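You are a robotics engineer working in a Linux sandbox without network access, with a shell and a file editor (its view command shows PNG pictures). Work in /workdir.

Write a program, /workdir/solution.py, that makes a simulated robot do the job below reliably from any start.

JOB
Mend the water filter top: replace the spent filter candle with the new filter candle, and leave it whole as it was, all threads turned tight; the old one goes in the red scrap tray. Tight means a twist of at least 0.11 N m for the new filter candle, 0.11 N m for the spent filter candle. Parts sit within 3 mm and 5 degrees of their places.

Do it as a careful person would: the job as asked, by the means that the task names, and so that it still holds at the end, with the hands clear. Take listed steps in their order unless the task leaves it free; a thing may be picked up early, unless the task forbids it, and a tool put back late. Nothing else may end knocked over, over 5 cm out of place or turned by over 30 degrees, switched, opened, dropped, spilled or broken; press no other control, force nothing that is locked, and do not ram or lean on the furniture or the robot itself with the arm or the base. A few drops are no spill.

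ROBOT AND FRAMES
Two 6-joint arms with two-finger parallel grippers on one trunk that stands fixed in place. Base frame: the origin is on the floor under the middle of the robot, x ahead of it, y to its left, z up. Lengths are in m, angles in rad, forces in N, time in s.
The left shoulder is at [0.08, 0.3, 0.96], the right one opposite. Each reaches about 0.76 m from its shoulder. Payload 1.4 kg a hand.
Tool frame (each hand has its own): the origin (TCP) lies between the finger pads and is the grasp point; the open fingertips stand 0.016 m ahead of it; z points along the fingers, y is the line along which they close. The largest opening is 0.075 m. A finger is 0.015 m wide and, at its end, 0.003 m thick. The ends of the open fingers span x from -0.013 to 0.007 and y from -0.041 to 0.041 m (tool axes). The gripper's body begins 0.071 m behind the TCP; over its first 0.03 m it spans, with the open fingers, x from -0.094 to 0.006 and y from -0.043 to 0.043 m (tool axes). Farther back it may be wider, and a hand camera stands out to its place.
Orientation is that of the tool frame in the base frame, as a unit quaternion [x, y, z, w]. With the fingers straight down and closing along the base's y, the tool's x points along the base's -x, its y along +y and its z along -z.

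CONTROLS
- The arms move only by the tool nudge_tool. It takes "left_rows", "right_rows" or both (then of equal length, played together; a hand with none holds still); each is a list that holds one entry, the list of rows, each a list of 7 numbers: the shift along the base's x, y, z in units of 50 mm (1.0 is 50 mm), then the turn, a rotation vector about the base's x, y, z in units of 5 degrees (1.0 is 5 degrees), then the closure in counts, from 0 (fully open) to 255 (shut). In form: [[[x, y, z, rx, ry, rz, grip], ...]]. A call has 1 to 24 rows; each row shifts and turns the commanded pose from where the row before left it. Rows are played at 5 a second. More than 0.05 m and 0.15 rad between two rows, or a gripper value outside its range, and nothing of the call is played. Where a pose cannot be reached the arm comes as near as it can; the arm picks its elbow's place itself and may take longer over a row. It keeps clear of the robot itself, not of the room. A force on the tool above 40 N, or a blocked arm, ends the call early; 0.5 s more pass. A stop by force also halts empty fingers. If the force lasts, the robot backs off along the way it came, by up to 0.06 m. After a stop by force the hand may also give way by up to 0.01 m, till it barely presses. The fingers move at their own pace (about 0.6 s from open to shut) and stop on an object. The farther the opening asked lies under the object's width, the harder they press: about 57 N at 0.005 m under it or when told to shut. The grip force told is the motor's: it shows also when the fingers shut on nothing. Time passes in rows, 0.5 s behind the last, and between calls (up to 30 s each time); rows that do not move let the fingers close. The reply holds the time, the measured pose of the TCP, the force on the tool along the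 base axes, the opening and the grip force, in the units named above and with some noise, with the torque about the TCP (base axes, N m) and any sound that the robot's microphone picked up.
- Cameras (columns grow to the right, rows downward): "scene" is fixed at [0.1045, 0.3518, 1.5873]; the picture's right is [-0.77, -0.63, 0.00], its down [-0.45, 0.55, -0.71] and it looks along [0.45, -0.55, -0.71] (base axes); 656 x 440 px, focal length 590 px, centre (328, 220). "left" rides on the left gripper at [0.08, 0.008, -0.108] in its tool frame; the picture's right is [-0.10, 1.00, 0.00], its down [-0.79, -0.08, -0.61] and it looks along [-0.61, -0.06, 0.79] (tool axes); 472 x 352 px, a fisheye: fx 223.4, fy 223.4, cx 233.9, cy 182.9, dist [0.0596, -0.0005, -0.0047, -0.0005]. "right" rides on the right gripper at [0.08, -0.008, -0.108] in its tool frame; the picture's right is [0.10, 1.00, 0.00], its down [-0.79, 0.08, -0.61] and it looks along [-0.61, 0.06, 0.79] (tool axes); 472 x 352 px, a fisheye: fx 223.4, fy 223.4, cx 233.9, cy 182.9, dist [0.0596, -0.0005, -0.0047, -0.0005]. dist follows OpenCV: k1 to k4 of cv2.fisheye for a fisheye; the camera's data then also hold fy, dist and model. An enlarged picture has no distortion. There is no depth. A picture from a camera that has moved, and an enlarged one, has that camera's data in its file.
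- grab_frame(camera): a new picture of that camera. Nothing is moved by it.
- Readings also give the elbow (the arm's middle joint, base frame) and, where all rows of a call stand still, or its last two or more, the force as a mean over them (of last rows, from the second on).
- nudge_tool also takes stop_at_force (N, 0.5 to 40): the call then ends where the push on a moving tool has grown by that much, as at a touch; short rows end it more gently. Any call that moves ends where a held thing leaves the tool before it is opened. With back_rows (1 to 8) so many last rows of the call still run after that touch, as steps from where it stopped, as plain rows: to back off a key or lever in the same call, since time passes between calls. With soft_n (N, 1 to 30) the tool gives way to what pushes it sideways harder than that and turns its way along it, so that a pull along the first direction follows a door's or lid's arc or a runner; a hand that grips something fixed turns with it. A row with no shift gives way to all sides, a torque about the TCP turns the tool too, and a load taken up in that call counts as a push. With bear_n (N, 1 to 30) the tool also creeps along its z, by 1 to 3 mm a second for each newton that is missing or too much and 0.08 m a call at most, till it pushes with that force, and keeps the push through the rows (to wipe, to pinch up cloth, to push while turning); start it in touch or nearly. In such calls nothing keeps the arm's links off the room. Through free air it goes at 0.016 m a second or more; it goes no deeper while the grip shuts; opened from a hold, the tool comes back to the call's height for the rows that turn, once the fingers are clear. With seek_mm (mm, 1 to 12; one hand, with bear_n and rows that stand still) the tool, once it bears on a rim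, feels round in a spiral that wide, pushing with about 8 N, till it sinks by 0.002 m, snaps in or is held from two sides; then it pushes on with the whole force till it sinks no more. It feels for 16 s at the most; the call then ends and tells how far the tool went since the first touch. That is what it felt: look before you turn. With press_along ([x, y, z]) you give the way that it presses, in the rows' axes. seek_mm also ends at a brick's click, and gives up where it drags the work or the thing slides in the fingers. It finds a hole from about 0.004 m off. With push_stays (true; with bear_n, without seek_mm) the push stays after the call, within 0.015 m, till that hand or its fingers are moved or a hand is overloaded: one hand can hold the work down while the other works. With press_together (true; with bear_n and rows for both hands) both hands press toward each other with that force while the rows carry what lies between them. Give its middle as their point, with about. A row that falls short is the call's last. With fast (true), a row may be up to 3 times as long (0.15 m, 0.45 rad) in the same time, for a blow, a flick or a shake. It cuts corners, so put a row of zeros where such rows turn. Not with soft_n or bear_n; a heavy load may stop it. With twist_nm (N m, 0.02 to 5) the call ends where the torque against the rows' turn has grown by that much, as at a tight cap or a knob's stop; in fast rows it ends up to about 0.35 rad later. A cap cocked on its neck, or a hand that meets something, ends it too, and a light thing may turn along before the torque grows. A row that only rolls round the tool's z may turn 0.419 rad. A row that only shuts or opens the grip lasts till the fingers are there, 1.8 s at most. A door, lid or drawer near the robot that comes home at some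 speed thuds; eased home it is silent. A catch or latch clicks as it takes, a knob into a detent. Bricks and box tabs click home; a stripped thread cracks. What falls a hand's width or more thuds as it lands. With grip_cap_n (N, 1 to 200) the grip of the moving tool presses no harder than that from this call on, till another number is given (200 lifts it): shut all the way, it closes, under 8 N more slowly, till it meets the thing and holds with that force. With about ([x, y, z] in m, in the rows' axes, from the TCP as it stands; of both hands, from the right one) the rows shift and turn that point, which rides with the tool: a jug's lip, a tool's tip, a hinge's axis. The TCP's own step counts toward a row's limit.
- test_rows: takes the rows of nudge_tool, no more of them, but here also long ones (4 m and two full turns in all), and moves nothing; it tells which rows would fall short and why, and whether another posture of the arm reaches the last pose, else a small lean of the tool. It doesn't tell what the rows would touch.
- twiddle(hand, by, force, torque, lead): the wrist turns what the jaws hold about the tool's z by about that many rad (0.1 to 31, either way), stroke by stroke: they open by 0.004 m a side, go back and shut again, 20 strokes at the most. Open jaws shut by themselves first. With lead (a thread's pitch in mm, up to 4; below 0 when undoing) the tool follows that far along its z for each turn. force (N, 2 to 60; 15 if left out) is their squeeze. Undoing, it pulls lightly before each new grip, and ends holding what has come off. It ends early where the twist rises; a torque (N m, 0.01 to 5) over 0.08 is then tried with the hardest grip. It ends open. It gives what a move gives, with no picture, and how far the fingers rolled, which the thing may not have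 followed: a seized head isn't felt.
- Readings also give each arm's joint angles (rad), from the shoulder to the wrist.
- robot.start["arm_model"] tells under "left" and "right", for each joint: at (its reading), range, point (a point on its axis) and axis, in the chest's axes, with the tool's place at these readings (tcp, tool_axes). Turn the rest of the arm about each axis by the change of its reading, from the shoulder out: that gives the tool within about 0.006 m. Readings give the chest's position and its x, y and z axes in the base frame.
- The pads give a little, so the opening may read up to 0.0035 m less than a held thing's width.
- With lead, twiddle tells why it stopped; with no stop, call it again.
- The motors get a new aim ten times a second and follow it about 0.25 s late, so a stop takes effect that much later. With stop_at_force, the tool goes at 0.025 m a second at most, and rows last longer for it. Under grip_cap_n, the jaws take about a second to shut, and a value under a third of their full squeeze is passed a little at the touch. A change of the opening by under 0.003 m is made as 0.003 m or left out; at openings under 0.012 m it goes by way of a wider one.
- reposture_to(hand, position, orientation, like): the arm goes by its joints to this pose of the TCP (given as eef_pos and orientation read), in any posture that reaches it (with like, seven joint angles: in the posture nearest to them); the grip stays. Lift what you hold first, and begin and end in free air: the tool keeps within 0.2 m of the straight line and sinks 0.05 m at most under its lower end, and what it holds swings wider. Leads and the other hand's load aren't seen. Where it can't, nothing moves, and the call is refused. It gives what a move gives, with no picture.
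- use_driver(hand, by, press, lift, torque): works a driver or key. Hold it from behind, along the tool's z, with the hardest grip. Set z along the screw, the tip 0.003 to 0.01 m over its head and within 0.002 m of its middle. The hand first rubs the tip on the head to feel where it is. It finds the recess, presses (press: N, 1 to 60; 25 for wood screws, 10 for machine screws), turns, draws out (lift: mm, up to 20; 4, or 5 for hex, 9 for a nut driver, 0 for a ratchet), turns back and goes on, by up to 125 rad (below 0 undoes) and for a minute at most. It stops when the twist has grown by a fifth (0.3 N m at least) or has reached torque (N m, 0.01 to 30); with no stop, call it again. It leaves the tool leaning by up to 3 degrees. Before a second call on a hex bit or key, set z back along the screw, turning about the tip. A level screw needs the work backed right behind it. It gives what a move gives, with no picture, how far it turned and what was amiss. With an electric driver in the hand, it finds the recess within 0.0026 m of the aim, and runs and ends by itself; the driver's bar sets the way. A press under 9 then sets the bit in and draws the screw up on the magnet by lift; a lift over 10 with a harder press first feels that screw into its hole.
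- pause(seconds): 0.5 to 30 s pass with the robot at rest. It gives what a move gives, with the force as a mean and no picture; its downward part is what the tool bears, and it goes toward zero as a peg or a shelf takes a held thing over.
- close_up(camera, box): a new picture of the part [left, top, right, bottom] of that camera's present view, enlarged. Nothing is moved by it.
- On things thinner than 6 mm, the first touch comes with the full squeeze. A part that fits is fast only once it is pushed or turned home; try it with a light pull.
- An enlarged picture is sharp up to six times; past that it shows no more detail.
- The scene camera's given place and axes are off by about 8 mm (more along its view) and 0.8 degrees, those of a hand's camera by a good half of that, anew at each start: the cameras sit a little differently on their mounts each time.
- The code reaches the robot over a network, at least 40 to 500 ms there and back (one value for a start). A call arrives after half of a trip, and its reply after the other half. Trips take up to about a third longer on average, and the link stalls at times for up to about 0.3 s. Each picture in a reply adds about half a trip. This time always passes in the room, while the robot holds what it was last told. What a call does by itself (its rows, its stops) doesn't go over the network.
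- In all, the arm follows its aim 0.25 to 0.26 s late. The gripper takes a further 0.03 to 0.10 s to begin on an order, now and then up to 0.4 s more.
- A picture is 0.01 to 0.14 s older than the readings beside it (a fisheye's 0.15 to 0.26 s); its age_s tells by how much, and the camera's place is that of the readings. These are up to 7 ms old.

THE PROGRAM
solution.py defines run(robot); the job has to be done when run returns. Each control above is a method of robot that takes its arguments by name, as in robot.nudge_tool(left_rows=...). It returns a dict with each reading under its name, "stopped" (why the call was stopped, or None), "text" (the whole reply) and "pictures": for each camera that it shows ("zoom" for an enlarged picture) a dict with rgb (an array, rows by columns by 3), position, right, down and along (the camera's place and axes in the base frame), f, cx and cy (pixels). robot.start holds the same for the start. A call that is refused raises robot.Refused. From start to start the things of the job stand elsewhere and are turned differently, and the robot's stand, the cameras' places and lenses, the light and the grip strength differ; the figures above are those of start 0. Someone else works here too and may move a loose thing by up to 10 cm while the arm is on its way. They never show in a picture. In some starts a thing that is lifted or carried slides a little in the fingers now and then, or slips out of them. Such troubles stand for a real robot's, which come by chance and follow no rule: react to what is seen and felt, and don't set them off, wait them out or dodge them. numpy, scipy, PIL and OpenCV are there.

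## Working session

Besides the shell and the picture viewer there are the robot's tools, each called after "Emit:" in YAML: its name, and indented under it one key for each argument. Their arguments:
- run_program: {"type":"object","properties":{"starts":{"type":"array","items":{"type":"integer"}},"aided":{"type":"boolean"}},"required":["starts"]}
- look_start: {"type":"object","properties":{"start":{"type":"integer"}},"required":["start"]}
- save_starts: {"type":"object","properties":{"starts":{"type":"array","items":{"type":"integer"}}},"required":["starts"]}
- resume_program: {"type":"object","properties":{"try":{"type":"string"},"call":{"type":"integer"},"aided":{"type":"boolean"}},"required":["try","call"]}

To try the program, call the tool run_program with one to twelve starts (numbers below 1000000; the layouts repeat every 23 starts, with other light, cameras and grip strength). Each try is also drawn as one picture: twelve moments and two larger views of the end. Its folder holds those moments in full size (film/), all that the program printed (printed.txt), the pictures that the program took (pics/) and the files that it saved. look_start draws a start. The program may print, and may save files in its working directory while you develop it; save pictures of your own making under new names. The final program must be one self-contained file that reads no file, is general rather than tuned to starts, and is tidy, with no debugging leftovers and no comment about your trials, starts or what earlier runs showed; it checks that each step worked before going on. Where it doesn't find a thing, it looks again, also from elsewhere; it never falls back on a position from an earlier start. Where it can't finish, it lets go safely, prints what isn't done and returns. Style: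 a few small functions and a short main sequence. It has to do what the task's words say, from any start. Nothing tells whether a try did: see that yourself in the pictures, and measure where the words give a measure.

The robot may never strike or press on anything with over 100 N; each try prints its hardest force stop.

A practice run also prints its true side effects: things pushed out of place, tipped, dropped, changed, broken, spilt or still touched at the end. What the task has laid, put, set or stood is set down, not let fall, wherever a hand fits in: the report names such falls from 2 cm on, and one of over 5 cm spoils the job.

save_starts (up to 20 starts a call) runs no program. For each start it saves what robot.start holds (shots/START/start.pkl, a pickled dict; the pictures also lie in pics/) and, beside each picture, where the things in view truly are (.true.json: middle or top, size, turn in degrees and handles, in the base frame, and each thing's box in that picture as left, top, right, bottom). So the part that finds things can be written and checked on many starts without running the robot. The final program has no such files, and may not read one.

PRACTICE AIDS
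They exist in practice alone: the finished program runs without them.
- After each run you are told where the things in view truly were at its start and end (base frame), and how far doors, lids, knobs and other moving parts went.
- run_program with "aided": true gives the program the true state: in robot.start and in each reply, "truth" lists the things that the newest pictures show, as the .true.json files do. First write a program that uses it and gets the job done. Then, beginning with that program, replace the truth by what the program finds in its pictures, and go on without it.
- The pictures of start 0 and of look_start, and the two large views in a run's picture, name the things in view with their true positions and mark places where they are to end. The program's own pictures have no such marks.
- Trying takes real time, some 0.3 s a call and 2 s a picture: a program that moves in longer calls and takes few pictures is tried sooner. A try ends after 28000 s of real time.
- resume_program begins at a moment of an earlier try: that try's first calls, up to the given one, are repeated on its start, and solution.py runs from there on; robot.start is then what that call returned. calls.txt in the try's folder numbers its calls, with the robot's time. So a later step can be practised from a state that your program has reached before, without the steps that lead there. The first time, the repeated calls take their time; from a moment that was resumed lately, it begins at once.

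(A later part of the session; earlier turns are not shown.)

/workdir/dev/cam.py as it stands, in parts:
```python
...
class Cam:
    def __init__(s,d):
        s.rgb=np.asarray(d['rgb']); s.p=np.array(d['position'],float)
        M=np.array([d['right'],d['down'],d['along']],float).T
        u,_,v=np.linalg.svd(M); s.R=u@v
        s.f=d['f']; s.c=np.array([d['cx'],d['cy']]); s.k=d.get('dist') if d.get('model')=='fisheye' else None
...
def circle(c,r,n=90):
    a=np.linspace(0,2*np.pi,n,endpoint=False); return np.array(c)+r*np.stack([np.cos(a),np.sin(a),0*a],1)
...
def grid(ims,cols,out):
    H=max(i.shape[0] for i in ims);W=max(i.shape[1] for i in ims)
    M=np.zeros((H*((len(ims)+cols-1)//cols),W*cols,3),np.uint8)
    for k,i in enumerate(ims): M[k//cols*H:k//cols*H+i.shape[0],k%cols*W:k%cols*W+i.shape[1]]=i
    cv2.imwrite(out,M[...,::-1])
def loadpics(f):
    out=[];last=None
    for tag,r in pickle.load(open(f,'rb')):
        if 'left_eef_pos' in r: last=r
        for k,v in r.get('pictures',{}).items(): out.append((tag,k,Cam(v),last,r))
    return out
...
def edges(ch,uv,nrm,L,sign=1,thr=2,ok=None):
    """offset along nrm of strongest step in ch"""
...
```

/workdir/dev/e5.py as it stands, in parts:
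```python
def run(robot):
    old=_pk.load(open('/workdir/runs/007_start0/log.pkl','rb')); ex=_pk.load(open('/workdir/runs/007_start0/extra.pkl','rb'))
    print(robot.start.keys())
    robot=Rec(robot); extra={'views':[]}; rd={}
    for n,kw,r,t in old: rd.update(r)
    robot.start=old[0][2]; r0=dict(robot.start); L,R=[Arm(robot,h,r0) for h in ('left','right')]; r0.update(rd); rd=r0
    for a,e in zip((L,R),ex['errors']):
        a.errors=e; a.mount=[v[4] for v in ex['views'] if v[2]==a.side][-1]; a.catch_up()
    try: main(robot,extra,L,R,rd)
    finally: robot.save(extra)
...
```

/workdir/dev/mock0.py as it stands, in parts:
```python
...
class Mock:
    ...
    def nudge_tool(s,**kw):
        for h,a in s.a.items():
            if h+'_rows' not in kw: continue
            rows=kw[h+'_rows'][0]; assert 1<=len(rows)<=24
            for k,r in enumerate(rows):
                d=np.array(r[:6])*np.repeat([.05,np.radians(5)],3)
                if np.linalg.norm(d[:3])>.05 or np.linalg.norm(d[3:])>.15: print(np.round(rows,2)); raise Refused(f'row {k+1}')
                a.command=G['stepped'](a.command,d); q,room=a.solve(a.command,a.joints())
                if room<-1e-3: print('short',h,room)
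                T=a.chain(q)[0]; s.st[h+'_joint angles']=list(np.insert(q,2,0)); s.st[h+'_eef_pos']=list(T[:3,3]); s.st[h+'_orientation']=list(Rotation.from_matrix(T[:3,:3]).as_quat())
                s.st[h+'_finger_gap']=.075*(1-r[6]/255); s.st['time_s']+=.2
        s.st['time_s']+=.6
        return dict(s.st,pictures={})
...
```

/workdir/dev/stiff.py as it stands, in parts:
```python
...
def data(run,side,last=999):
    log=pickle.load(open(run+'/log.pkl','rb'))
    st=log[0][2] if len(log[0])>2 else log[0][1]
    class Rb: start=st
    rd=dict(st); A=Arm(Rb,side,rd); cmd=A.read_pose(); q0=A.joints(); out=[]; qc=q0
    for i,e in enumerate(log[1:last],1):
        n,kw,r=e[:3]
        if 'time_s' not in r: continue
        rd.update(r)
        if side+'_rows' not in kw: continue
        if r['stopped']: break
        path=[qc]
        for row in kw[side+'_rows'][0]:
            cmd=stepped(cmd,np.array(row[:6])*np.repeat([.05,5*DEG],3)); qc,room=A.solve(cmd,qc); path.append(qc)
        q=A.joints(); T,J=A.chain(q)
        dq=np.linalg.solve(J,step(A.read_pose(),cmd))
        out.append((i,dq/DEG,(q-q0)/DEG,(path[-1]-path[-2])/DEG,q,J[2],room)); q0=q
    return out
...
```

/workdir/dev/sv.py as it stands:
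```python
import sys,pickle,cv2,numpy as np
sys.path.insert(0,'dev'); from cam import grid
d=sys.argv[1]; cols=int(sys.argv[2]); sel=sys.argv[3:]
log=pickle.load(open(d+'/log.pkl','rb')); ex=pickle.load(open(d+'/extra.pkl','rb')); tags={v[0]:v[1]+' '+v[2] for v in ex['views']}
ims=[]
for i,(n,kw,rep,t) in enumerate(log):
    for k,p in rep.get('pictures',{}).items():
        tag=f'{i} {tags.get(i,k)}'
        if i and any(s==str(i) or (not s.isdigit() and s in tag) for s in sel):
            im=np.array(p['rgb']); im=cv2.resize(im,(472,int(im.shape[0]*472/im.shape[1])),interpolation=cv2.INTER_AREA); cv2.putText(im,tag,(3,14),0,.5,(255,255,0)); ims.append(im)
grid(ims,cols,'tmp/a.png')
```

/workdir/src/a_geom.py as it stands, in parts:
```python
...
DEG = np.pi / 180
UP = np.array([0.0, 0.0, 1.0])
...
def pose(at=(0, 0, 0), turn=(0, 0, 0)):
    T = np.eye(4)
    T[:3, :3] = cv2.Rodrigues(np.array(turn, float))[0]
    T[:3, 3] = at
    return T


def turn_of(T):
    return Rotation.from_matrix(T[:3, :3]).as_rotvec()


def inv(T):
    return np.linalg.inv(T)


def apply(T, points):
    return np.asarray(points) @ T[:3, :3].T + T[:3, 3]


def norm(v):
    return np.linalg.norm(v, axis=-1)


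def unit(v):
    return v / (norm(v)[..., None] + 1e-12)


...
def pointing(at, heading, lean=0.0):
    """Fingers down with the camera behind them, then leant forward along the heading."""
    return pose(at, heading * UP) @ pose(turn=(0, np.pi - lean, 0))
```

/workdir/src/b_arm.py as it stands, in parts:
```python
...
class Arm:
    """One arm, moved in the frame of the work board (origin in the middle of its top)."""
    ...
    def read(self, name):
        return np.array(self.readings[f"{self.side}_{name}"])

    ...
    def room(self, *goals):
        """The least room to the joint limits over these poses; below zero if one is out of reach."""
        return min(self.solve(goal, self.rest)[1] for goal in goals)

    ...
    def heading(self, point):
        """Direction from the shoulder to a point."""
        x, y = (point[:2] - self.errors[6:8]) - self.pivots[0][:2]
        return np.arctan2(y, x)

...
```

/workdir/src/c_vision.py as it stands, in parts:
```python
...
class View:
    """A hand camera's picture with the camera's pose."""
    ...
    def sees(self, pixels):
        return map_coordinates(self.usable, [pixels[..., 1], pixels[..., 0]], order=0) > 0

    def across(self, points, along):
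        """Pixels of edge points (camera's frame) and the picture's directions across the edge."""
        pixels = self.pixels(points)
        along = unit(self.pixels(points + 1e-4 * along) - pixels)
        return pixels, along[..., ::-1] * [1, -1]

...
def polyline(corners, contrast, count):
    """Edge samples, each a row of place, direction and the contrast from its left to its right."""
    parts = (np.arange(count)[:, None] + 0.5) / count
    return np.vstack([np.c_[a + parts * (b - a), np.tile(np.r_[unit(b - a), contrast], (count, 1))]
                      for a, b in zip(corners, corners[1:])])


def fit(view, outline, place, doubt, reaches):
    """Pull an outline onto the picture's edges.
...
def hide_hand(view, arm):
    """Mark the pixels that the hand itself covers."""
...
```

```bash
cd /workdir; cat > dev/reach.py <<'E'
import sys,pickle,numpy as np
exec(open('src/a_geom.py').read()); exec(open('src/b_arm.py').read())
np.set_printoptions(precision=2,suppress=True,linewidth=200)
st=pickle.load(open('shots/0/start.pkl','rb'))
class Rb: start=st
A=Arm(Rb,'right',dict(st))
for c in [(.547,-.36),(.547,-.21),(.58,-.31),(.497,-.21),(.397,-.26)]:
  for e4 in (0,4,-4):
    A.errors[3]=e4*DEG
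    for lean in (10,15,20):
        p=np.array([*c,.747+.07]); h0=A.heading(p)
        r=[A.room(pointing(p,h0+h*DEG,lean*DEG)) for h in range(-120,121,20)]
        print(c,e4,lean,np.array(r))
E
python3 dev/reach.py | awk 'NR<=27 || NR>36'
```

```text
(0.547, -0.36) 0 10 [-0.01  0.34  0.4   0.46  0.5   0.53  0.54  0.53  0.5   0.46  0.4   0.34 -0.01]
(0.547, -0.36) 0 15 [-0.04  0.3   0.43  0.55  0.64  0.7   0.72  0.7   0.64  0.55  0.43  0.3  -0.04]
(0.547, -0.36) 0 20 [-0.08  0.25  0.45  0.63  0.77  0.86  0.89  0.86  0.77  0.63  0.45  0.25 -0.08]
(0.547, -0.36) 4 10 [-0.01  0.34  0.47  0.53  0.57  0.6   0.61  0.6   0.57  0.53  0.47  0.34 -0.01]
(0.547, -0.36) 4 15 [-0.04  0.31  0.5   0.62  0.71  0.77  0.79  0.77  0.71  0.62  0.5   0.31 -0.04]
(0.547, -0.36) 4 20 [-0.08  0.27  0.52  0.7   0.84  0.93  0.96  0.93  0.84  0.7   0.52  0.27 -0.08]
(0.547, -0.36) -4 10 [-0.01  0.27  0.33  0.39  0.43  0.46  0.47  0.46  0.43  0.39  0.33  0.27 -0.01]
(0.547, -0.36) -4 15 [-0.04  0.23  0.36  0.48  0.57  0.63  0.65  0.63  0.57  0.48  0.36  0.23 -0.04]
(0.547, -0.36) -4 20 [-0.08  0.18  0.38  0.56  0.7   0.79  0.82  0.79  0.7   0.56  0.38  0.18 -0.08]
(0.547, -0.21) 0 10 [-0.01  0.32  0.38  0.43  0.48  0.5   0.51  0.5   0.48  0.43  0.38  0.32 -0.01]
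(0.547, -0.21) 0 15 [-0.04  0.28  0.41  0.53  0.62  0.68  0.7   0.68  0.62  0.53  0.41  0.28 -0.04]
(0.547, -0.21) 0 20 [-0.08  0.22  0.43  0.61  0.76  0.85  0.88  0.85  0.76  0.61  0.43  0.22 -0.08]
(0.547, -0.21) 4 10 [-0.01  0.34  0.45  0.5   0.55  0.57  0.58  0.57  0.55  0.5   0.45  0.34 -0.01]
(0.547, -0.21) 4 15 [-0.04  0.31  0.48  0.6   0.69  0.75  0.77  0.75  0.69  0.6   0.48  0.31 -0.04]
(0.547, -0.21) 4 20 [-0.08  0.27  0.5   0.68  0.83  0.92  0.95  0.92  0.83  0.68  0.5   0.27 -0.08]
(0.547, -0.21) -4 10 [-0.01  0.25  0.31  0.36  0.41  0.43  0.44  0.43  0.41  0.36  0.31  0.25 -0.01]
(0.547, -0.21) -4 15 [-0.04  0.21  0.34  0.46  0.55  0.61  0.63  0.61  0.55  0.46  0.34  0.21 -0.04]
(0.547, -0.21) -4 20 [-0.08  0.15  0.36  0.54  0.69  0.78  0.81  0.78  0.69  0.54  0.36  0.15 -0.08]
(0.58, -0.31) 0 10 [-0.02  0.14  0.19  0.22  0.21  0.2   0.2   0.2   0.21  0.22  0.19  0.14 -0.02]
(0.58, -0.31) 0 15 [-0.05  0.05  0.24  0.38  0.49  0.56  0.57  0.56  0.49  0.39  0.24  0.05 -0.05]
(0.58, -0.31) 0 20 [-0.1  -0.01  0.27  0.49  0.65  0.75  0.78  0.75  0.65  0.49  0.28 -0.06 -0.1 ]
(0.58, -0.31) 4 10 [-0.02  0.2   0.23  0.22  0.21  0.2   0.2   0.2   0.21  0.22  0.24  0.21 -0.02]
(0.58, -0.31) 4 15 [-0.05  0.12  0.31  0.43  0.51  0.56  0.57  0.56  0.51  0.43  0.31  0.12 -0.05]
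(0.58, -0.31) 4 20 [-0.09 -0.1   0.34  0.56  0.7   0.77  0.8   0.77  0.7   0.56  0.34 -0.01 -0.09]
(0.58, -0.31) -4 10 [-0.02  0.07  0.12  0.17  0.21  0.2   0.2   0.2   0.21  0.17  0.12  0.07 -0.02]
(0.58, -0.31) -4 15 [-0.06 -0.    0.17  0.31  0.42  0.49  0.51  0.49  0.42  0.32  0.17 -0.   -0.06]
(0.58, -0.31) -4 20 [-0.11 -0.02  0.21  0.42  0.58  0.68  0.71  0.68  0.58  0.42  0.21 -0.02 -0.11]
(0.397, -0.26) 0 10 [-0.    0.35  0.71  0.88  0.92  0.95  0.96  0.95  0.92  0.88  0.71  0.35 -0.  ]
(0.397, -0.26) 0 15 [-0.04  0.31  0.67  0.94  1.01  1.    0.99  1.    1.01  0.94  0.67  0.31 -0.04]
(0.397, -0.26) 0 20 [-0.08  0.26  0.63  0.99  0.94  0.9   0.89  0.9   0.94  0.99  0.63  0.26 -0.08]
(0.397, -0.26) 4 10 [-0.    0.35  0.71  0.95  0.99  1.02  1.03  1.02  0.99  0.95  0.71  0.35 -0.  ]
(0.397, -0.26) 4 15 [-0.04  0.31  0.67  1.    1.01  1.    0.99  1.    1.01  1.    0.67  0.31 -0.04]
(0.397, -0.26) 4 20 [-0.08  0.26  0.63  0.99  0.94  0.9   0.89  0.9   0.94  0.99  0.63  0.26 -0.08]
(0.397, -0.26) -4 10 [-0.    0.35  0.71  0.81  0.85  0.88  0.89  0.88  0.85  0.81  0.71  0.35 -0.  ]
(0.397, -0.26) -4 15 [-0.04  0.31  0.67  0.87  0.95  1.    0.99  1.    0.95  0.87  0.67  0.31 -0.04]
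(0.397, -0.26) -4 20 [-0.08  0.26  0.63  0.92  0.94  0.9   0.89  0.9   0.94  0.92  0.63  0.26 -0.08]
```

```bash
cd /workdir; python3 dev/sv.py runs/007_start0 4 "high r" "hover r" "up r" "parked r" "candle"; python3 -c "
import cv2; print(cv2.imread('/workdir/tmp/a.png').shape)"
```

```text
(1888, 1888, 3)
```

View /workdir/tmp/a.png

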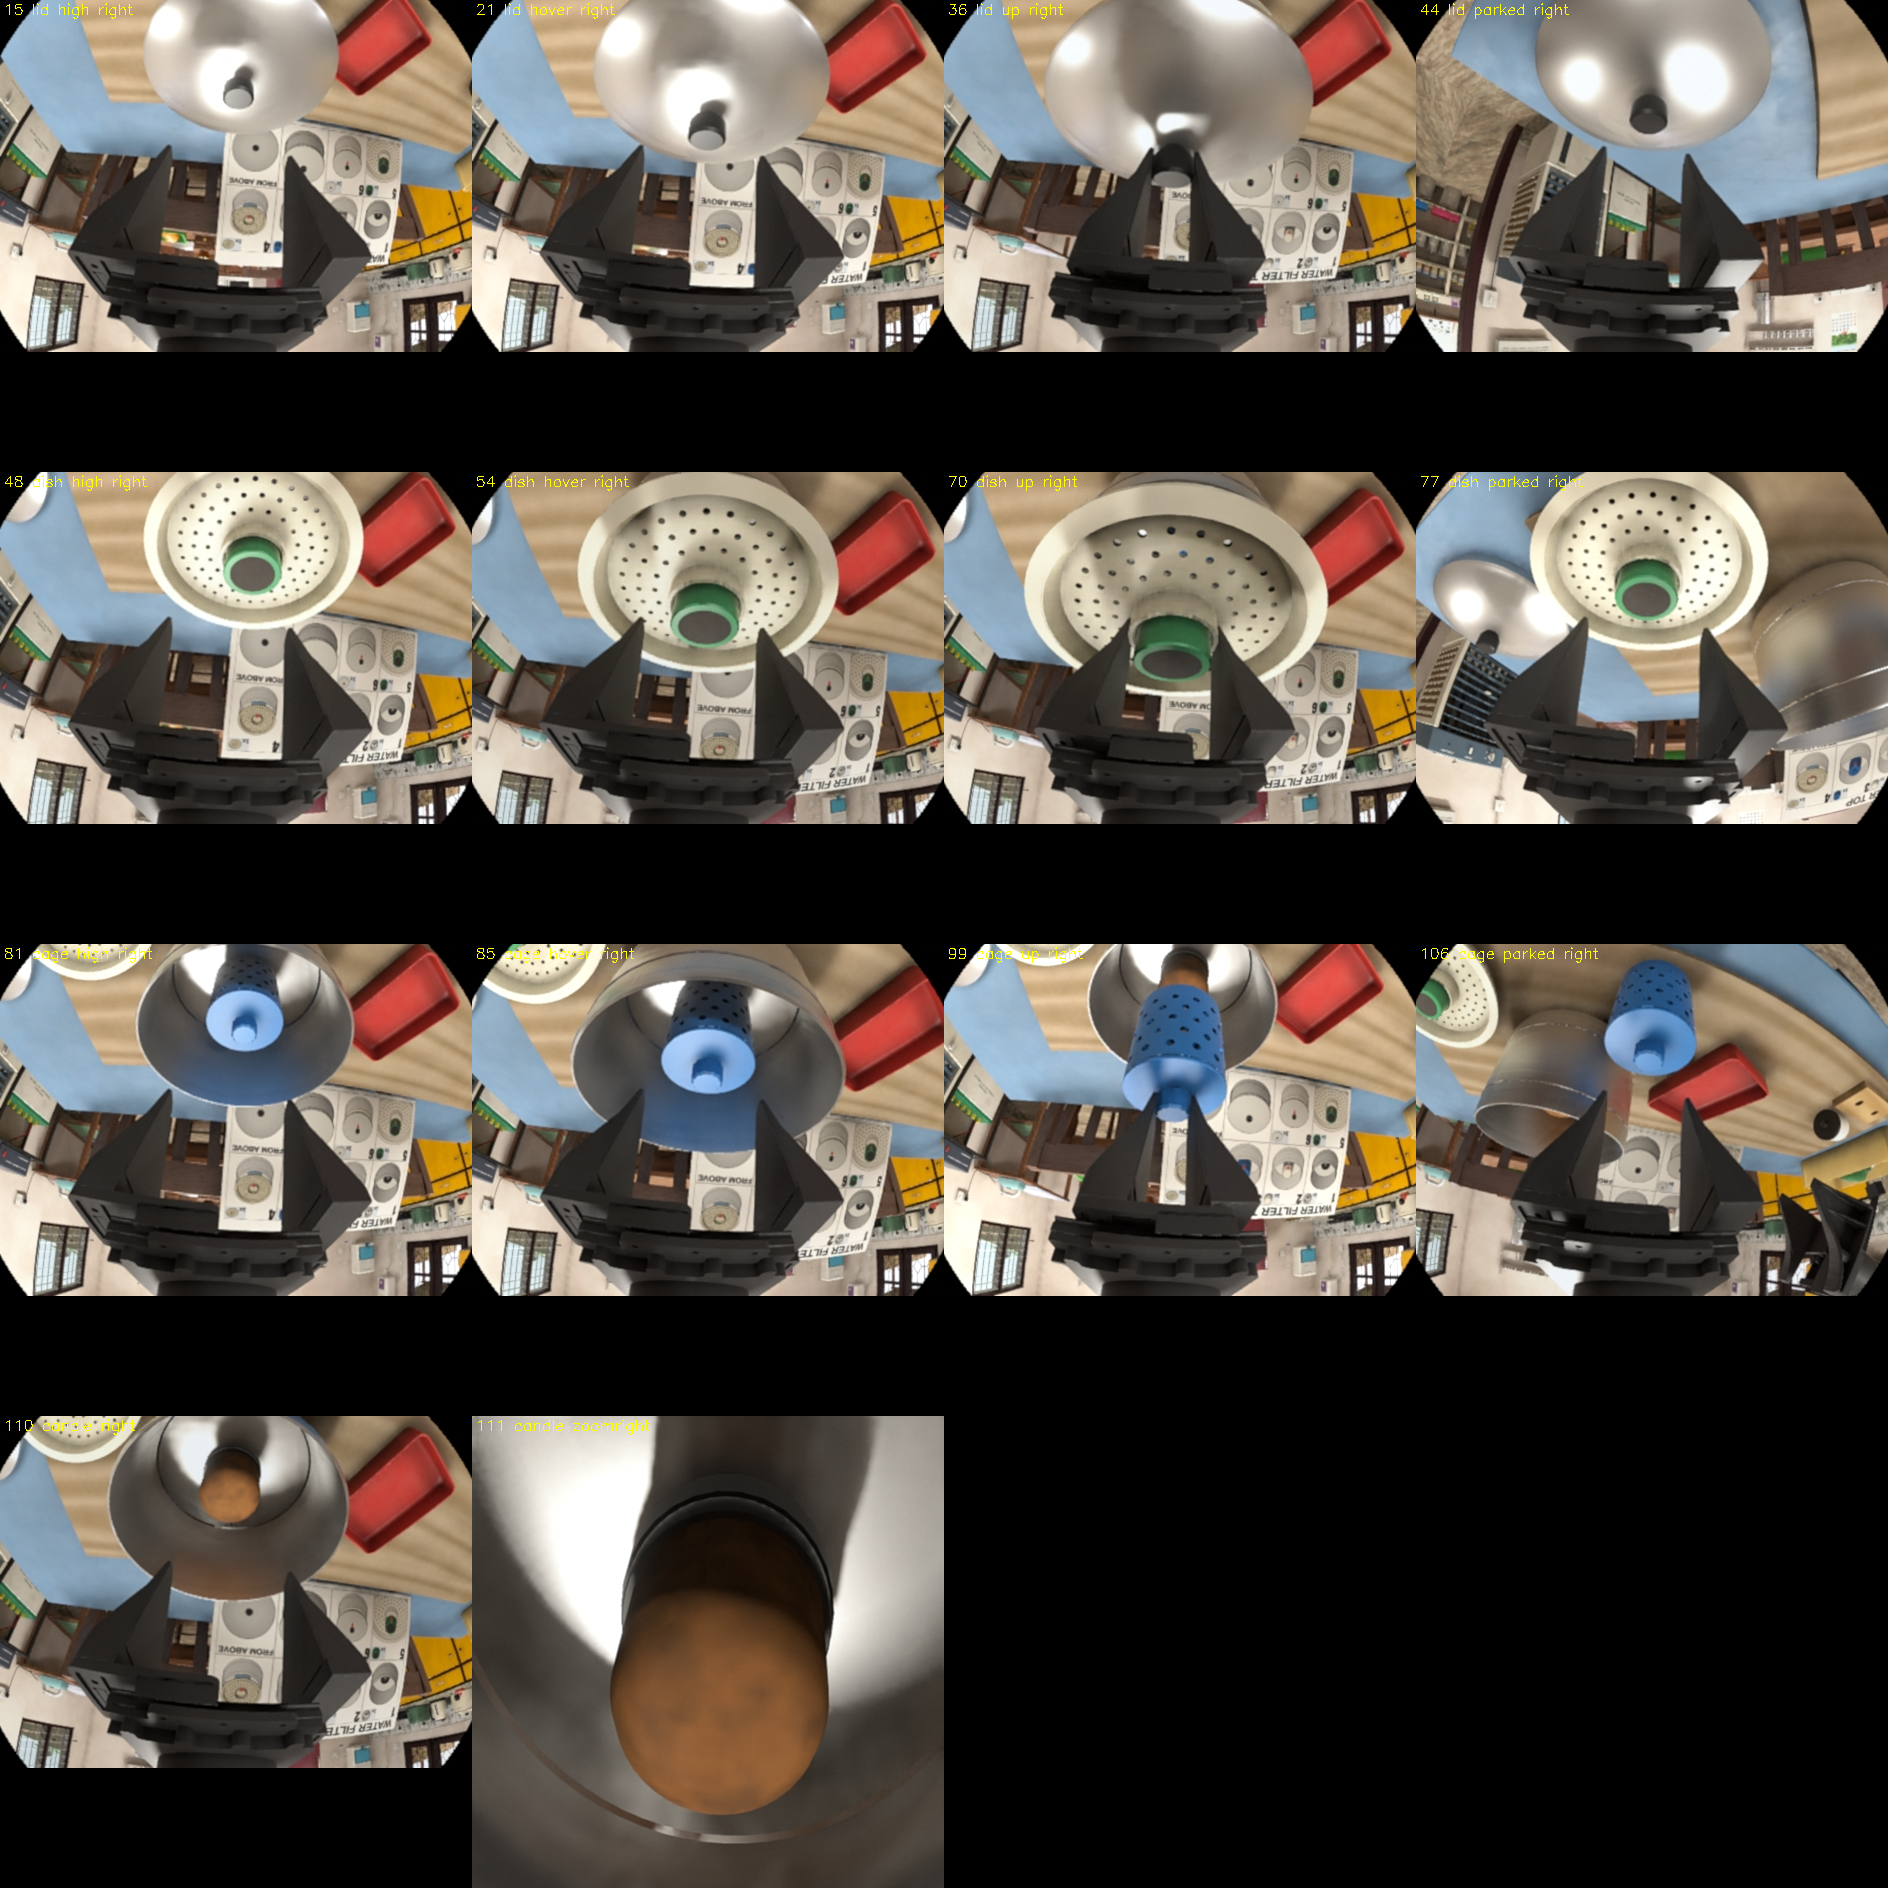

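```bash
cd /workdir; python3 dev/sv.py runs/007_start0 4 "lid zoomright" "dish zoomright" "cage zoomright" "zoomleft"; python3 -c "
import cv2; print(cv2.imread('/workdir/tmp/a.png').shape)"
```

```text
(1416, 1888, 3)
```

View /workdir/tmp/a.png

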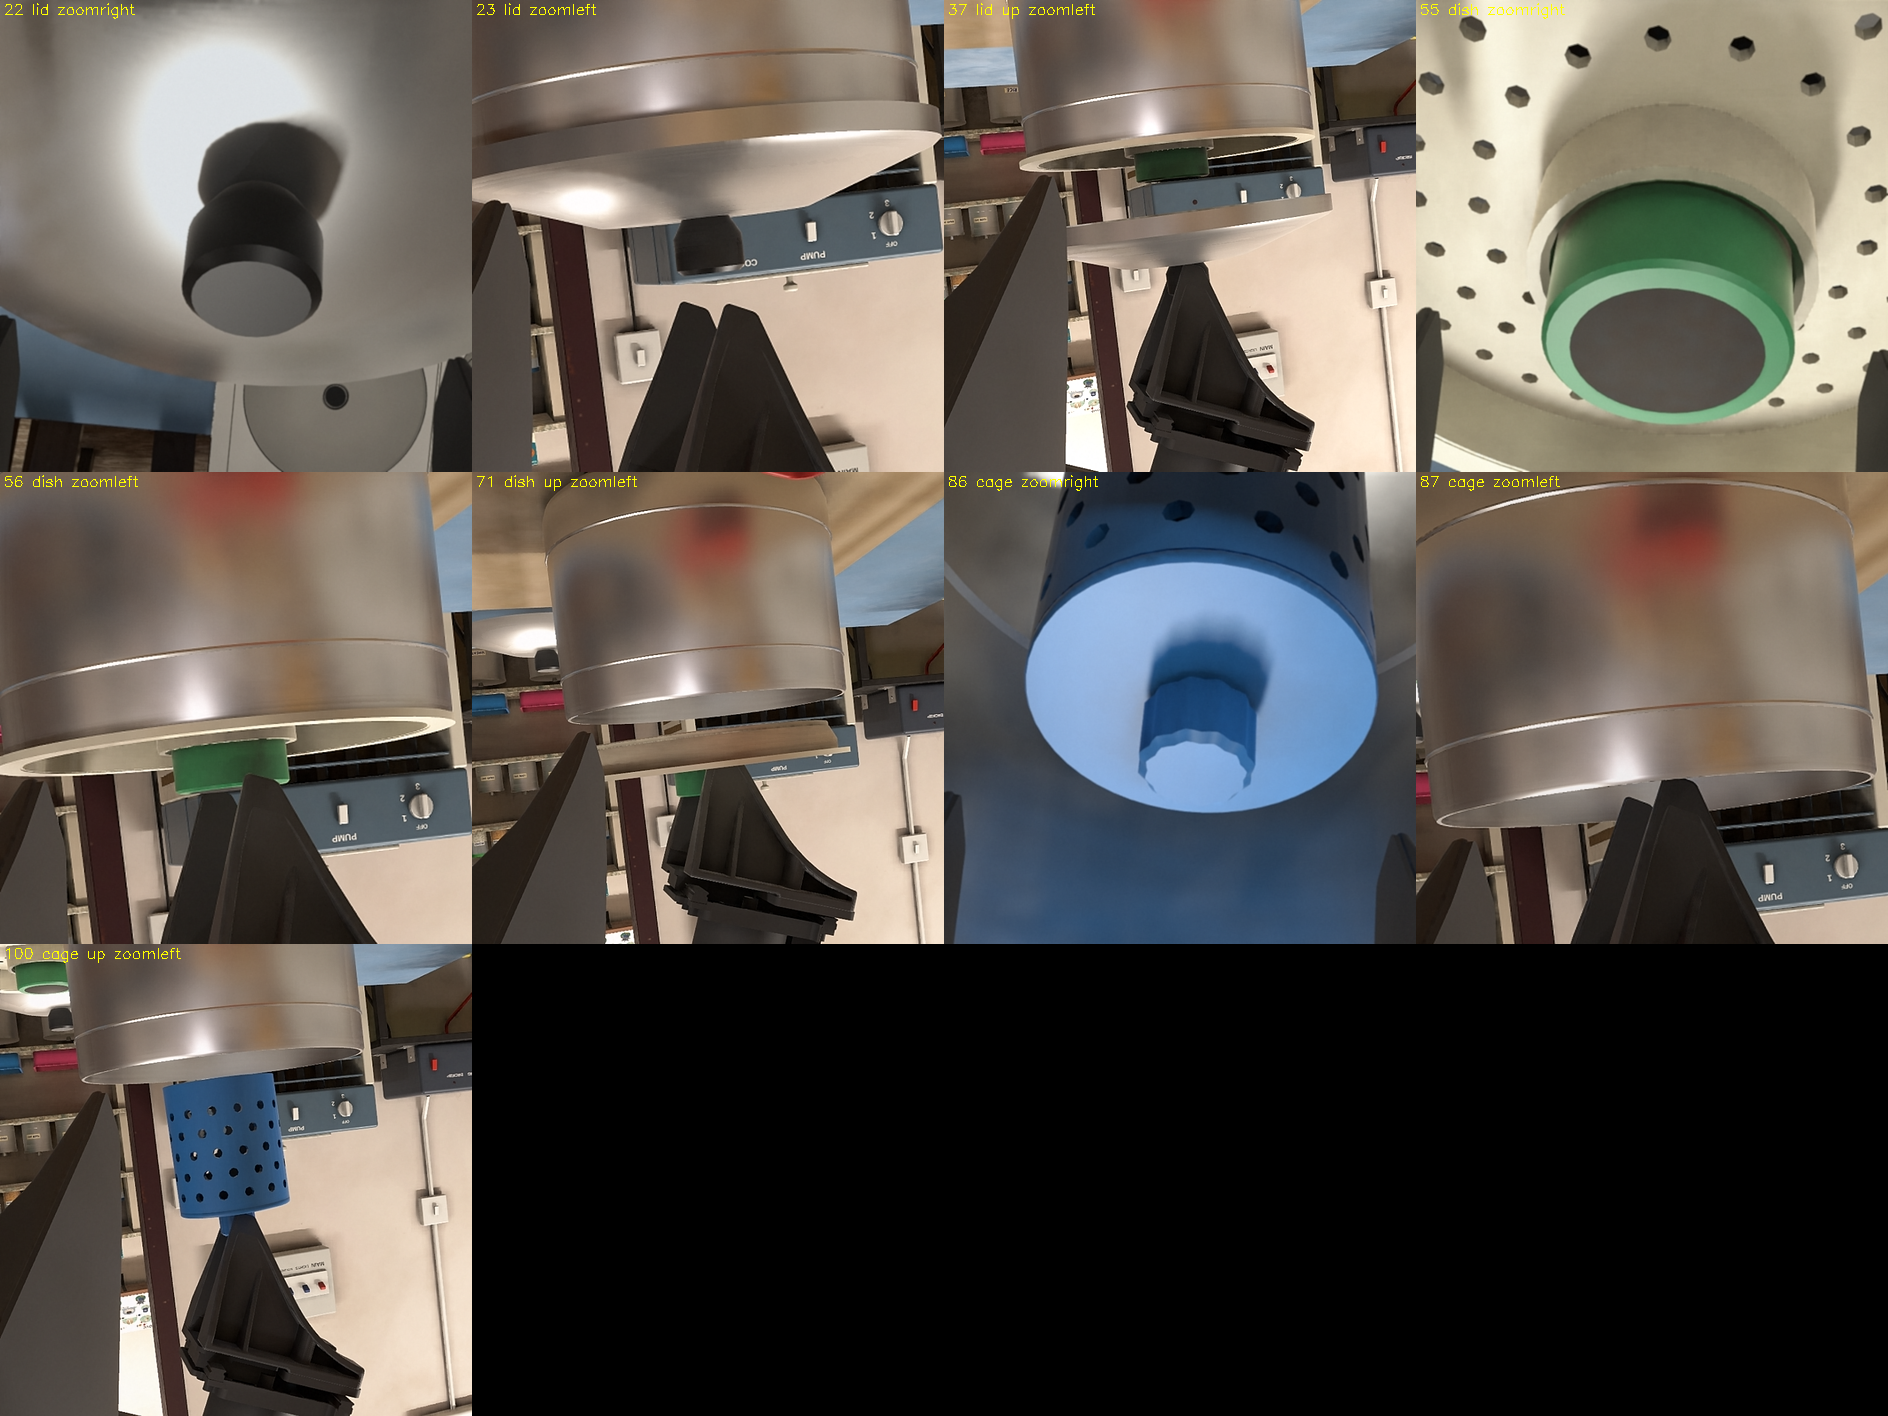

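```bash
cd /workdir; cat dev/cam.py | head -40; cat > src/d_parts.py <<'E'
# ---------------------------------------------------------------- the parts

BLACK, WHITE, STEEL = (-1, 0, 0), (0.9, 0.4, 0), (0, 0, 0)
CREAM, GREEN, BLUE, BROWN = (0.9, 0, 0.4), (-0.3, 0, 0.9), (0, 1, 0), (0, -0.7, -0.7)


def cross2(u, v):
    return u[..., 0] * v[..., 1] - u[..., 1] * v[..., 0]


class Part:
    """A round part. Its profile runs from the middle of its foot, the origin, to the middle
    of its top: radius and height in mm, and the colour of the face that begins there."""

    def __init__(self, name, *profile):
        self.name = name
        self.corners = np.array([corner[:2] for corner in profile]) / 1000
        self.colours = np.array([corner[2] for corner in profile[:-1]], float)
        self.radius, self.height = self.corners.max(0)

    def hides(self, points, eye):
        """Which of the points lie behind the part."""
        ray = points[:, None] + np.geomspace(0.002, 0.2, 14)[:, None] * unit(eye - points)[:, None]
        ray = np.dstack([norm(ray[..., :2]), ray[..., 2]])[:, :, None]
        a, b, c, d = ray[:, :-1], ray[:, 1:], self.corners[:-1], self.corners[1:]
        return ((cross2(b - a, c - a) * cross2(b - a, d - a) < 0)
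                & (cross2(d - c, a - c) * cross2(d - c, b - c) < 0)).any((1, 2))

    def outline(self, eye):
        """Samples of the edges that show from the eye: rims, creases and flanks."""
        def round_at(corner, angle):
            return np.stack(np.broadcast_arrays(corner[0] * np.cos(angle), corner[0] * np.sin(angle), corner[1]), -1)

        away, toward = norm(eye[:2]) + 1e-9, np.arctan2(eye[1], eye[0])
        slopes = unit(np.diff(self.corners, axis=0))
        level = cross2([0, eye[2]] - self.corners[:-1], slopes)
        samples = []
        for k, (corner, slope, colour) in enumerate(zip(self.corners, slopes, self.colours)):
            if slope[1] * away > abs(level[k]):
                spread = np.arccos(-level[k] / (slope[1] * away))
                ends = self.corners[k:k + 2]
                for side in (1, -1):
                    flank = [round_at(end, toward + side * spread) for end in ends[::side]]
                    samples.append(polyline(flank, colour, int(norm(ends[1] - ends[0]) / 0.003) + 1))
            if k:
                angles = np.linspace(-np.pi, np.pi, int(20 + 700 * corner[0]), endpoint=False)
                before, after = (slopes[j, 1] * away * np.cos(angles) + level[j] > 0 for j in (k - 1, k))
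                contrast = np.outer(after, colour) - np.outer(before, self.colours[k - 1])
                rim = (before != after) & (cross2(slopes[k - 1], slope) > 0)
                crease = before & after & (contrast.any(1) | (slopes[k - 1] @ slope < 0.3))
                ring = np.c_[round_at(corner, toward + angles), round_at((1, 0), toward + angles + np.pi / 2), unit(contrast)]
                samples.append(ring[rim | crease])
        samples = np.vstack(samples)
        return samples[~self.hides(samples[:, :3], eye)]


def candle_of(name, colour):
    return Part(name, (0, 0, BLACK), (6, 0, BLACK), (6, 12, BLACK), (28.5, 12, BLACK), (28.5, 19, BLACK),
                (26, 19, colour), (26, 61, colour), (24.5, 65.5, colour), (21.5, 68, colour), (18, 69, colour), (0, 69))


LID = Part("lid", (0, 0, STEEL), (93, 0, STEEL), (93, 11, STEEL), (45, 24, STEEL), (10, 28, BLACK),
           (13, 36, BLACK), (13, 48, BLACK), (11, 50, BLACK), (0, 50))
DISH = Part("strainer dish", (0, 0, CREAM), (77, 0, CREAM), (81, 17, CREAM), (87.5, 17, CREAM), (87.5, 20, CREAM),
            (75, 20, CREAM), (75, 3, CREAM), (26.5, 3, CREAM), (26.5, 18, CREAM), (22, 18, GREEN), (22, 33, GREEN),
            (20.5, 35, GREEN), (16.5, 35, (-0.3, 0, 0)), (0, 35))
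CAGE = Part("candle cage", (0, 0, BLUE), (33.5, 0, BLUE), (33.5, 77, BLUE), (10.5, 77, BLUE), (10.5, 93, BLUE), (0, 93))
CHAMBER = Part("chamber", (0, 0, STEEL), (85, 0, STEEL), (85, 122, STEEL), (83, 122, STEEL), (83, 10, STEEL), (0, 10))
SPENT, FRESH = candle_of("spent candle", BROWN), candle_of("new candle", WHITE)


def refine(view, part, guess, doubt, reaches=(8, 5, 3, 2)):
    """The part's pose near a guess that is good to `doubt` (three shifts, two tilts), and the share of its outline seen."""
    seen = inv(view.camera) @ guess
    x, _, share = fit(view, part.outline, lambda x: seen @ pose(x[:3], (*x[3:], 0)), np.diag(np.square(doubt)), reaches)
    return guess @ pose(x[:3], (*x[3:], 0)), share
E
cat > dev/lib.py <<'E'
import sys,pickle,glob,json,time
for f in sorted(glob.glob('/workdir/src/[a-d]_*.py')): exec(compile(open(f).read(),f,'exec'))
sys.path.insert(0,'/workdir/dev'); from cam import grid
np.set_printoptions(precision=4,suppress=True,linewidth=200)
class Pin(View):
    def __init__(s,p,camera):
        View.__init__(s,dict(p,dist=[0,0,0,0]),camera); s.lens=np.tan; s.usable[2:-2,2:-2]=1
class FakeArm:
    def __init__(s,m,g): s.mount=m; s.gap=lambda:g
def frame(p): T=np.eye(4); T[:3,:3]=np.transpose([p['right'],p['down'],p['along']]); T[:3,3]=p['position']; return T
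def views(run):
    log=pickle.load(open(run+'/log.pkl','rb')); ex=pickle.load(open(run+'/extra.pkl','rb')); out={}; last={}
    for i,tag,side,C,m,g in ex['views']:
        p=list(log[i][2]['pictures'].values())[0]
        if side.startswith('zoom'):
            s=side[4:]; full=[r['pictures'][s] for n,k,r,t in log[:1]][0]
            rd={}
            for e in log[:i]: rd.update(e[2])
            def rp(r): return pose(r[s+'_eef_pos'],Rotation.from_quat(r[s+'_orientation']).as_rotvec())
            told=rp(rd)@inv(rp(log[0][2]))@frame(full) if not run.endswith('8_start0') else None
            v=Pin(p,C@inv(told)@frame(p) if told is not None else C)
        else: v=hide_hand(View(p,C),FakeArm(m,g))
        v.tag=f'{i} {tag} {side}'; v.mount=m; out[i]=v
    return out
def show(v,items,scale=2,crop=True,size=472):
    im=cv2.resize(v.rgb,None,fx=scale,fy=scale,interpolation=cv2.INTER_CUBIC); P=[]
    for part,T in items:
        S=inv(v.camera)@T; s=part.outline(inv(S)[:3,3]); px,ac=v.across(apply(S,s[:,:3]),s[:,3:6]@S[:3,:3].T); f,g=v.edges(px,ac,s[:,6:],2)
        ok=g&(norm(f-px)<1); se=v.sees(px)
        for p,o,e in zip(px,ok,se):
            if e: cv2.circle(im,tuple(((p+.5)*scale*16-8).astype(int)),12,(0,255,0) if o else (255,0,255),-1,cv2.LINE_AA,4); P.append(p)
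    if crop and P:
        P=np.array(P)*scale; c=(P.min(0)+P.max(0))/2; h=max((P.max(0)-P.min(0)).max()/2+15,40); k=size/(2*h)
        im=cv2.warpAffine(im,np.array([[k,0,size/2-k*c[0]],[0,k,size/2-k*c[1]]]),(size,size),flags=cv2.INTER_LINEAR)
    cv2.putText(im,v.tag,(3,14),0,.5,(255,255,0)); return im
E
cat > dev/p1.py <<'E'
exec(open('/workdir/dev/lib.py').read())
V=views('runs/007_start0'); V8=views('runs/008_start0'); ims=[]
c=np.array([0,-.2,0]); D=[.004,.004,.004,.03,.03]
for v,part,z in [(V[15],LID,.117),(V[21],LID,.117),(V[23],LID,.117),(V[48],DISH,.105),(V[54],DISH,.105),(V[55],DISH,.105),(V[81],CAGE,.01),(V[85],CAGE,.01),(V[110],CHAMBER,0),(V8[2],CHAMBER,0),(V8[2],SPENT,.0135),(V[111],SPENT,.0135)]:
    t=time.time(); T,s=refine(v,part,pose(c+z*UP),D,(8,5,3,2) if 'zoom' not in v.tag else (25,15,8,5,3)); print(v.tag,part.name,(T[:3,3]-c-z*UP)*1000,turn_of(T)/DEG,'%.2f %.2fs'%(s,time.time()-t))
    ims.append(show(v,[(part,T)],3 if 'zoom' not in v.tag else 1))
grid(ims,4,'tmp/a.png')
E
python3 dev/p1.py
```

```text
import numpy as np, cv2, pickle
from scipy.spatial.transform import Rotation as Rot
np.set_printoptions(precision=4, suppress=True, linewidth=160)
def rot(v): return Rot.from_rotvec(v).as_matrix()
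def rvec(R): return Rot.from_matrix(R).as_rotvec()
class Cam:
    def __init__(s,d):
        s.rgb=np.asarray(d['rgb']); s.p=np.array(d['position'],float)
        M=np.array([d['right'],d['down'],d['along']],float).T
        u,_,v=np.linalg.svd(M); s.R=u@v
        s.f=d['f']; s.c=np.array([d['cx'],d['cy']]); s.k=d.get('dist') if d.get('model')=='fisheye' else None
    def proj(s,P,p=None,R=None):
        p=s.p if p is None else p; R=s.R if R is None else R
        Q=(np.asarray(P)-p)@R
        if s.k is None: return s.c+s.f*Q[...,:2]/Q[...,2:]
        r=np.linalg.norm(Q[...,:2],axis=-1,keepdims=True)+1e-12
        t=np.arctan2(r,Q[...,2:]); k=s.k
        td=t*(1+k[0]*t**2+k[1]*t**4+k[2]*t**6+k[3]*t**8)
        return s.c+s.f*td*Q[...,:2]/r
    def ray(s,uv,R=None):
        R=s.R if R is None else R
        m=(np.asarray(uv,float)-s.c)/s.f
        if s.k is None:
            d=np.concatenate([m,np.ones_like(m[...,:1])],-1); d/=np.linalg.norm(d,axis=-1,keepdims=True)
        else:
            td=np.linalg.norm(m,axis=-1,keepdims=True)+1e-12; t=td.copy(); k=s.k
            for _ in range(10): t=td/(1+k[0]*t**2+k[1]*t**4+k[2]*t**6+k[3]*t**8)
            d=np.concatenate([np.sin(t)*m/td,np.cos(t)],-1)
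        return d@R.T
def circle(c,r,n=90):
    a=np.linspace(0,2*np.pi,n,endpoint=False); return np.array(c)+r*np.stack([np.cos(a),np.sin(a),0*a],1)
def rect(c,sx,sy,yaw=0,n=40):
    cs=np.array([[-1,-1],[1,-1],[1,1],[-1,1],[-1,-1]])*[sx/2,sy/2]
    P=np.concatenate([np.linspace(cs[i],cs[i+1],n) for i in range(4)])
    return np.array(c)+np.c_[P,np.zeros(len(P))]@rot([0,0,np.radians(yaw)]).T
def draw(img,uv,col,sc=1):
    for u,v in uv:
        if abs(u)<5000 and abs(v)<5000: cv2.circle(img,(int(round((u+.5)*sc-.5)),int(round((v+.5)*sc-.5))),1,col,-1)
def grid(ims,cols,out):
    H=max(i.shape[0] for i in ims);W=max(i.shape[1] for i in ims)Traceback (most recent call last):
  File "/workdir/dev/p1.py", line 2, in <module>
    V=views('runs/007_start0'); V8=views('runs/008_start0'); ims=[]
                                   ~~~~~^^^^^^^^^^^^^^^^^^^
  File "<string>", line 16, in views
KeyError: 'right'
```

View /workdir/tmp/a.png

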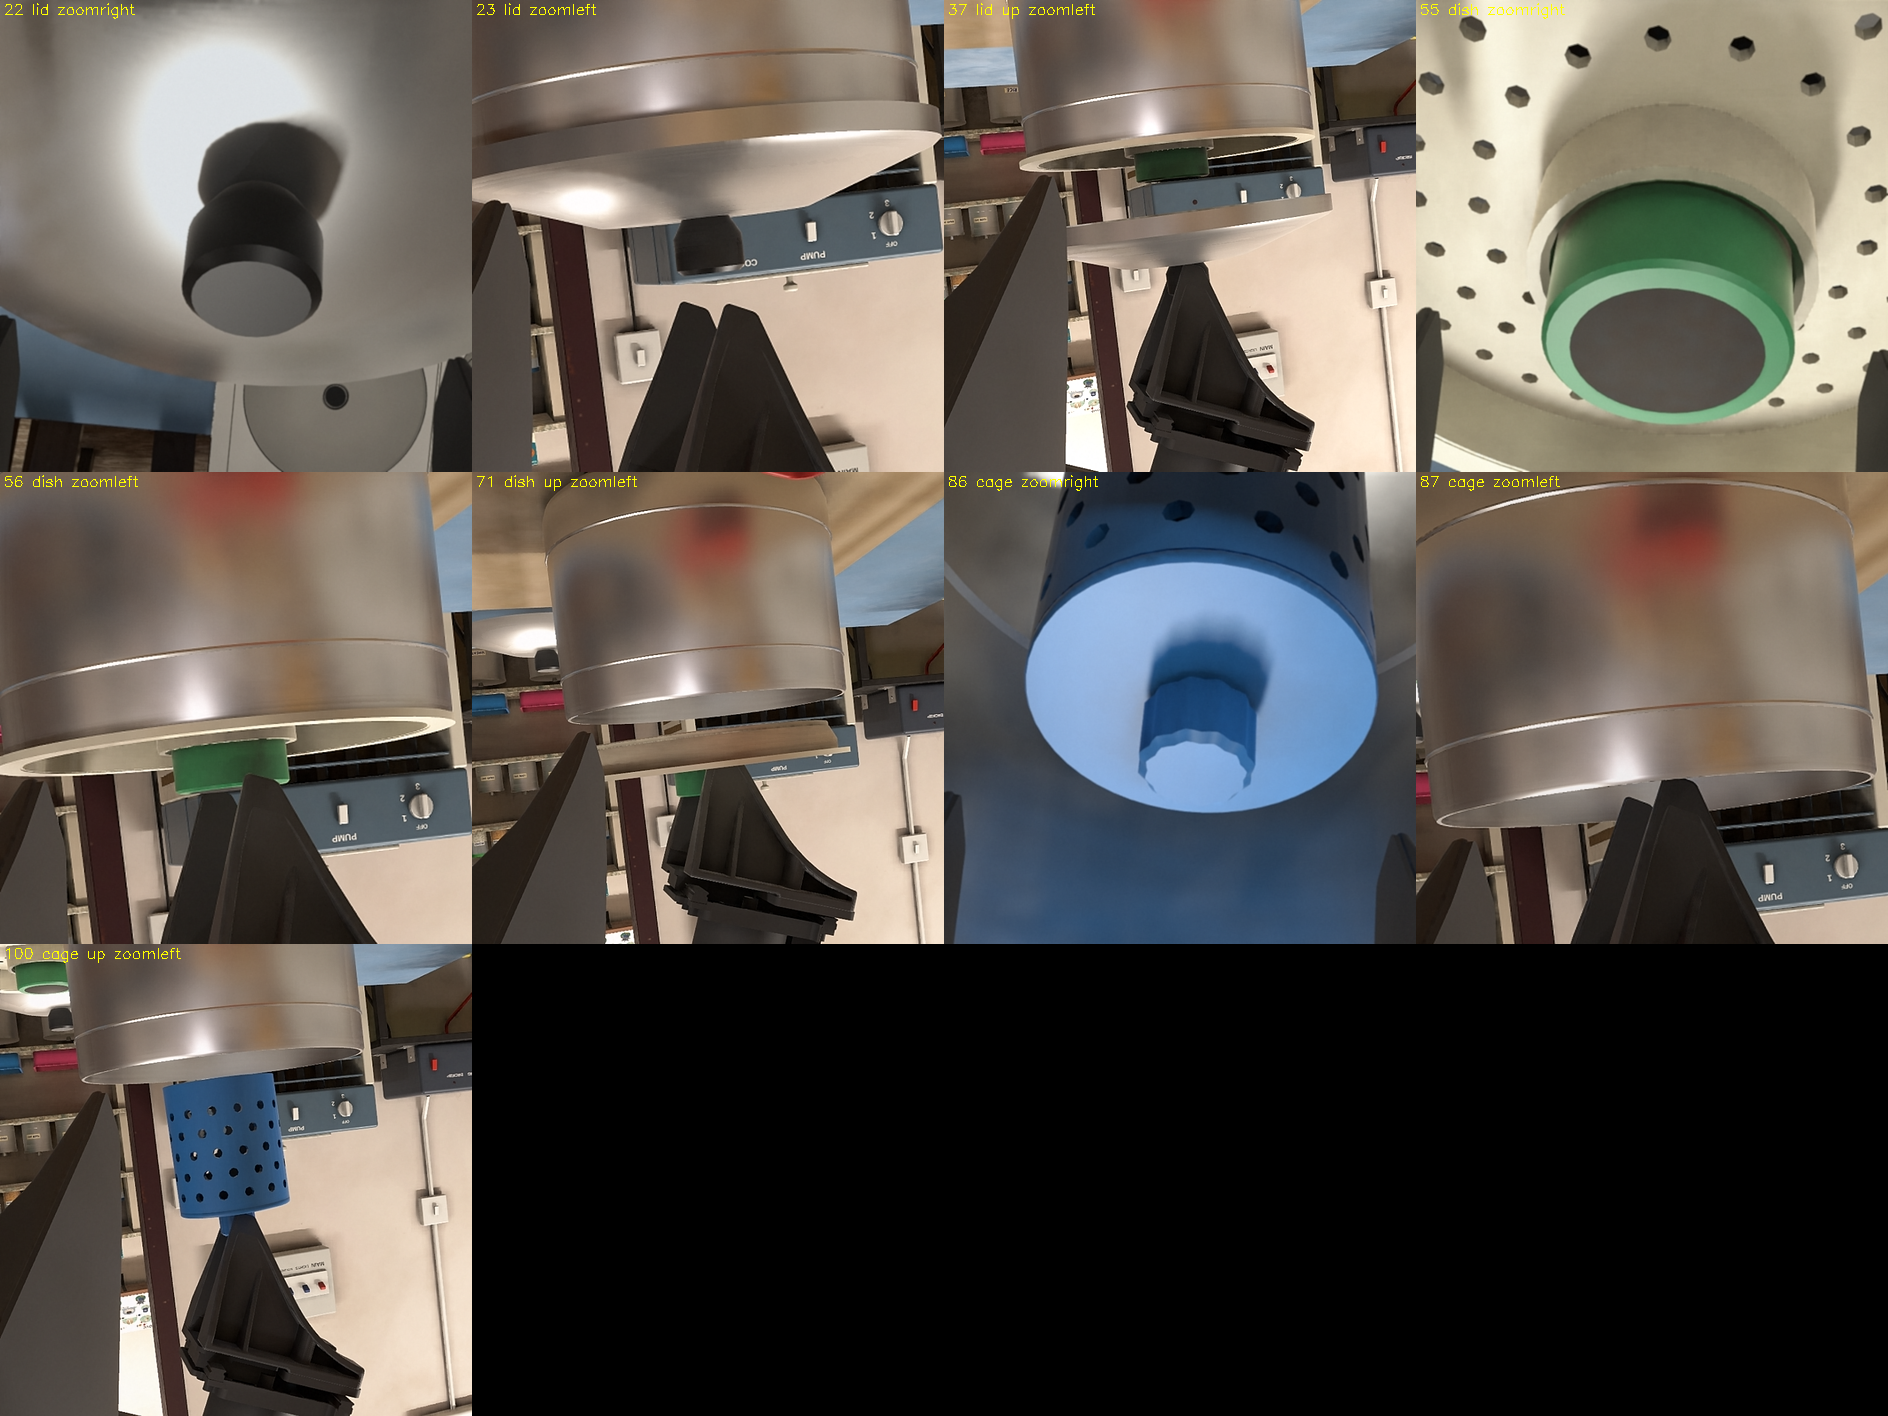

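```bash
cd /workdir; python3 - <<'E'
s=open('dev/lib.py').read()
s=s.replace("""full=[r['pictures'][s] for n,k,r,t in log[:1]][0]""","""st=log[0][2] if 'left' in log[0][2]['pictures'] else pickle.load(open('/workdir/shots/'+run.split('start')[1]+'/start.pkl','rb')); full=st['pictures'][s]""")
s=s.replace("""inv(rp(log[0][2]))@frame(full) if not run.endswith('8_start0') else None""","""inv(rp(st))@frame(full)""")
open('dev/lib.py','w').write(s)
E
python3 dev/p1.py
```

```text
15 lid high right lid [ 3.3243  4.4914 -0.1494] [0.6074 1.2901 0.    ] 0.83 0.04s
21 lid hover right lid [2.6118 3.7589 0.9862] [1.0346 0.9742 0.    ] 0.75 0.05s
23 lid zoomleft lid [-0.8549 -6.1411  4.1974] [-2.5533  0.7705  0.    ] 0.39 0.08s
48 dish high right strainer dish [-1.0366  7.8229  0.2148] [1.6934 0.5695 0.    ] 0.39 0.09s
54 dish hover right strainer dish [-1.8749  2.9653  3.664 ] [0.8873 0.3922 0.    ] 0.54 0.09s
55 dish zoomright strainer dish [-4.0238  4.0353  5.1273] [0.4673 4.5087 0.    ] 0.21 0.09s
81 cage high right candle cage [3.7549 6.2214 8.232 ] [-0.7527 -2.5249  0.    ] 0.58 0.05s
85 cage hover right candle cage [5.2353 3.8598 5.6501] [ 0.6189 -3.8459  0.    ] 0.53 0.05s
110 candle right chamber [-5.841   1.3364 -3.3311] [-0.1313  3.154   0.    ] 0.58 0.06s
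2 high right chamber [-3.786   0.4041  3.7298] [-0.5399  0.1821  0.    ] 0.59 0.05s
2 high right spent candle [-4.015  -2.1594  3.3186] [-1.6414  1.0726  0.    ] 0.69 0.05s
111 candle zoomright spent candle [-3.0126  1.7334 -0.3383] [0.4802 1.5775 0.    ] 0.61 0.05s
```

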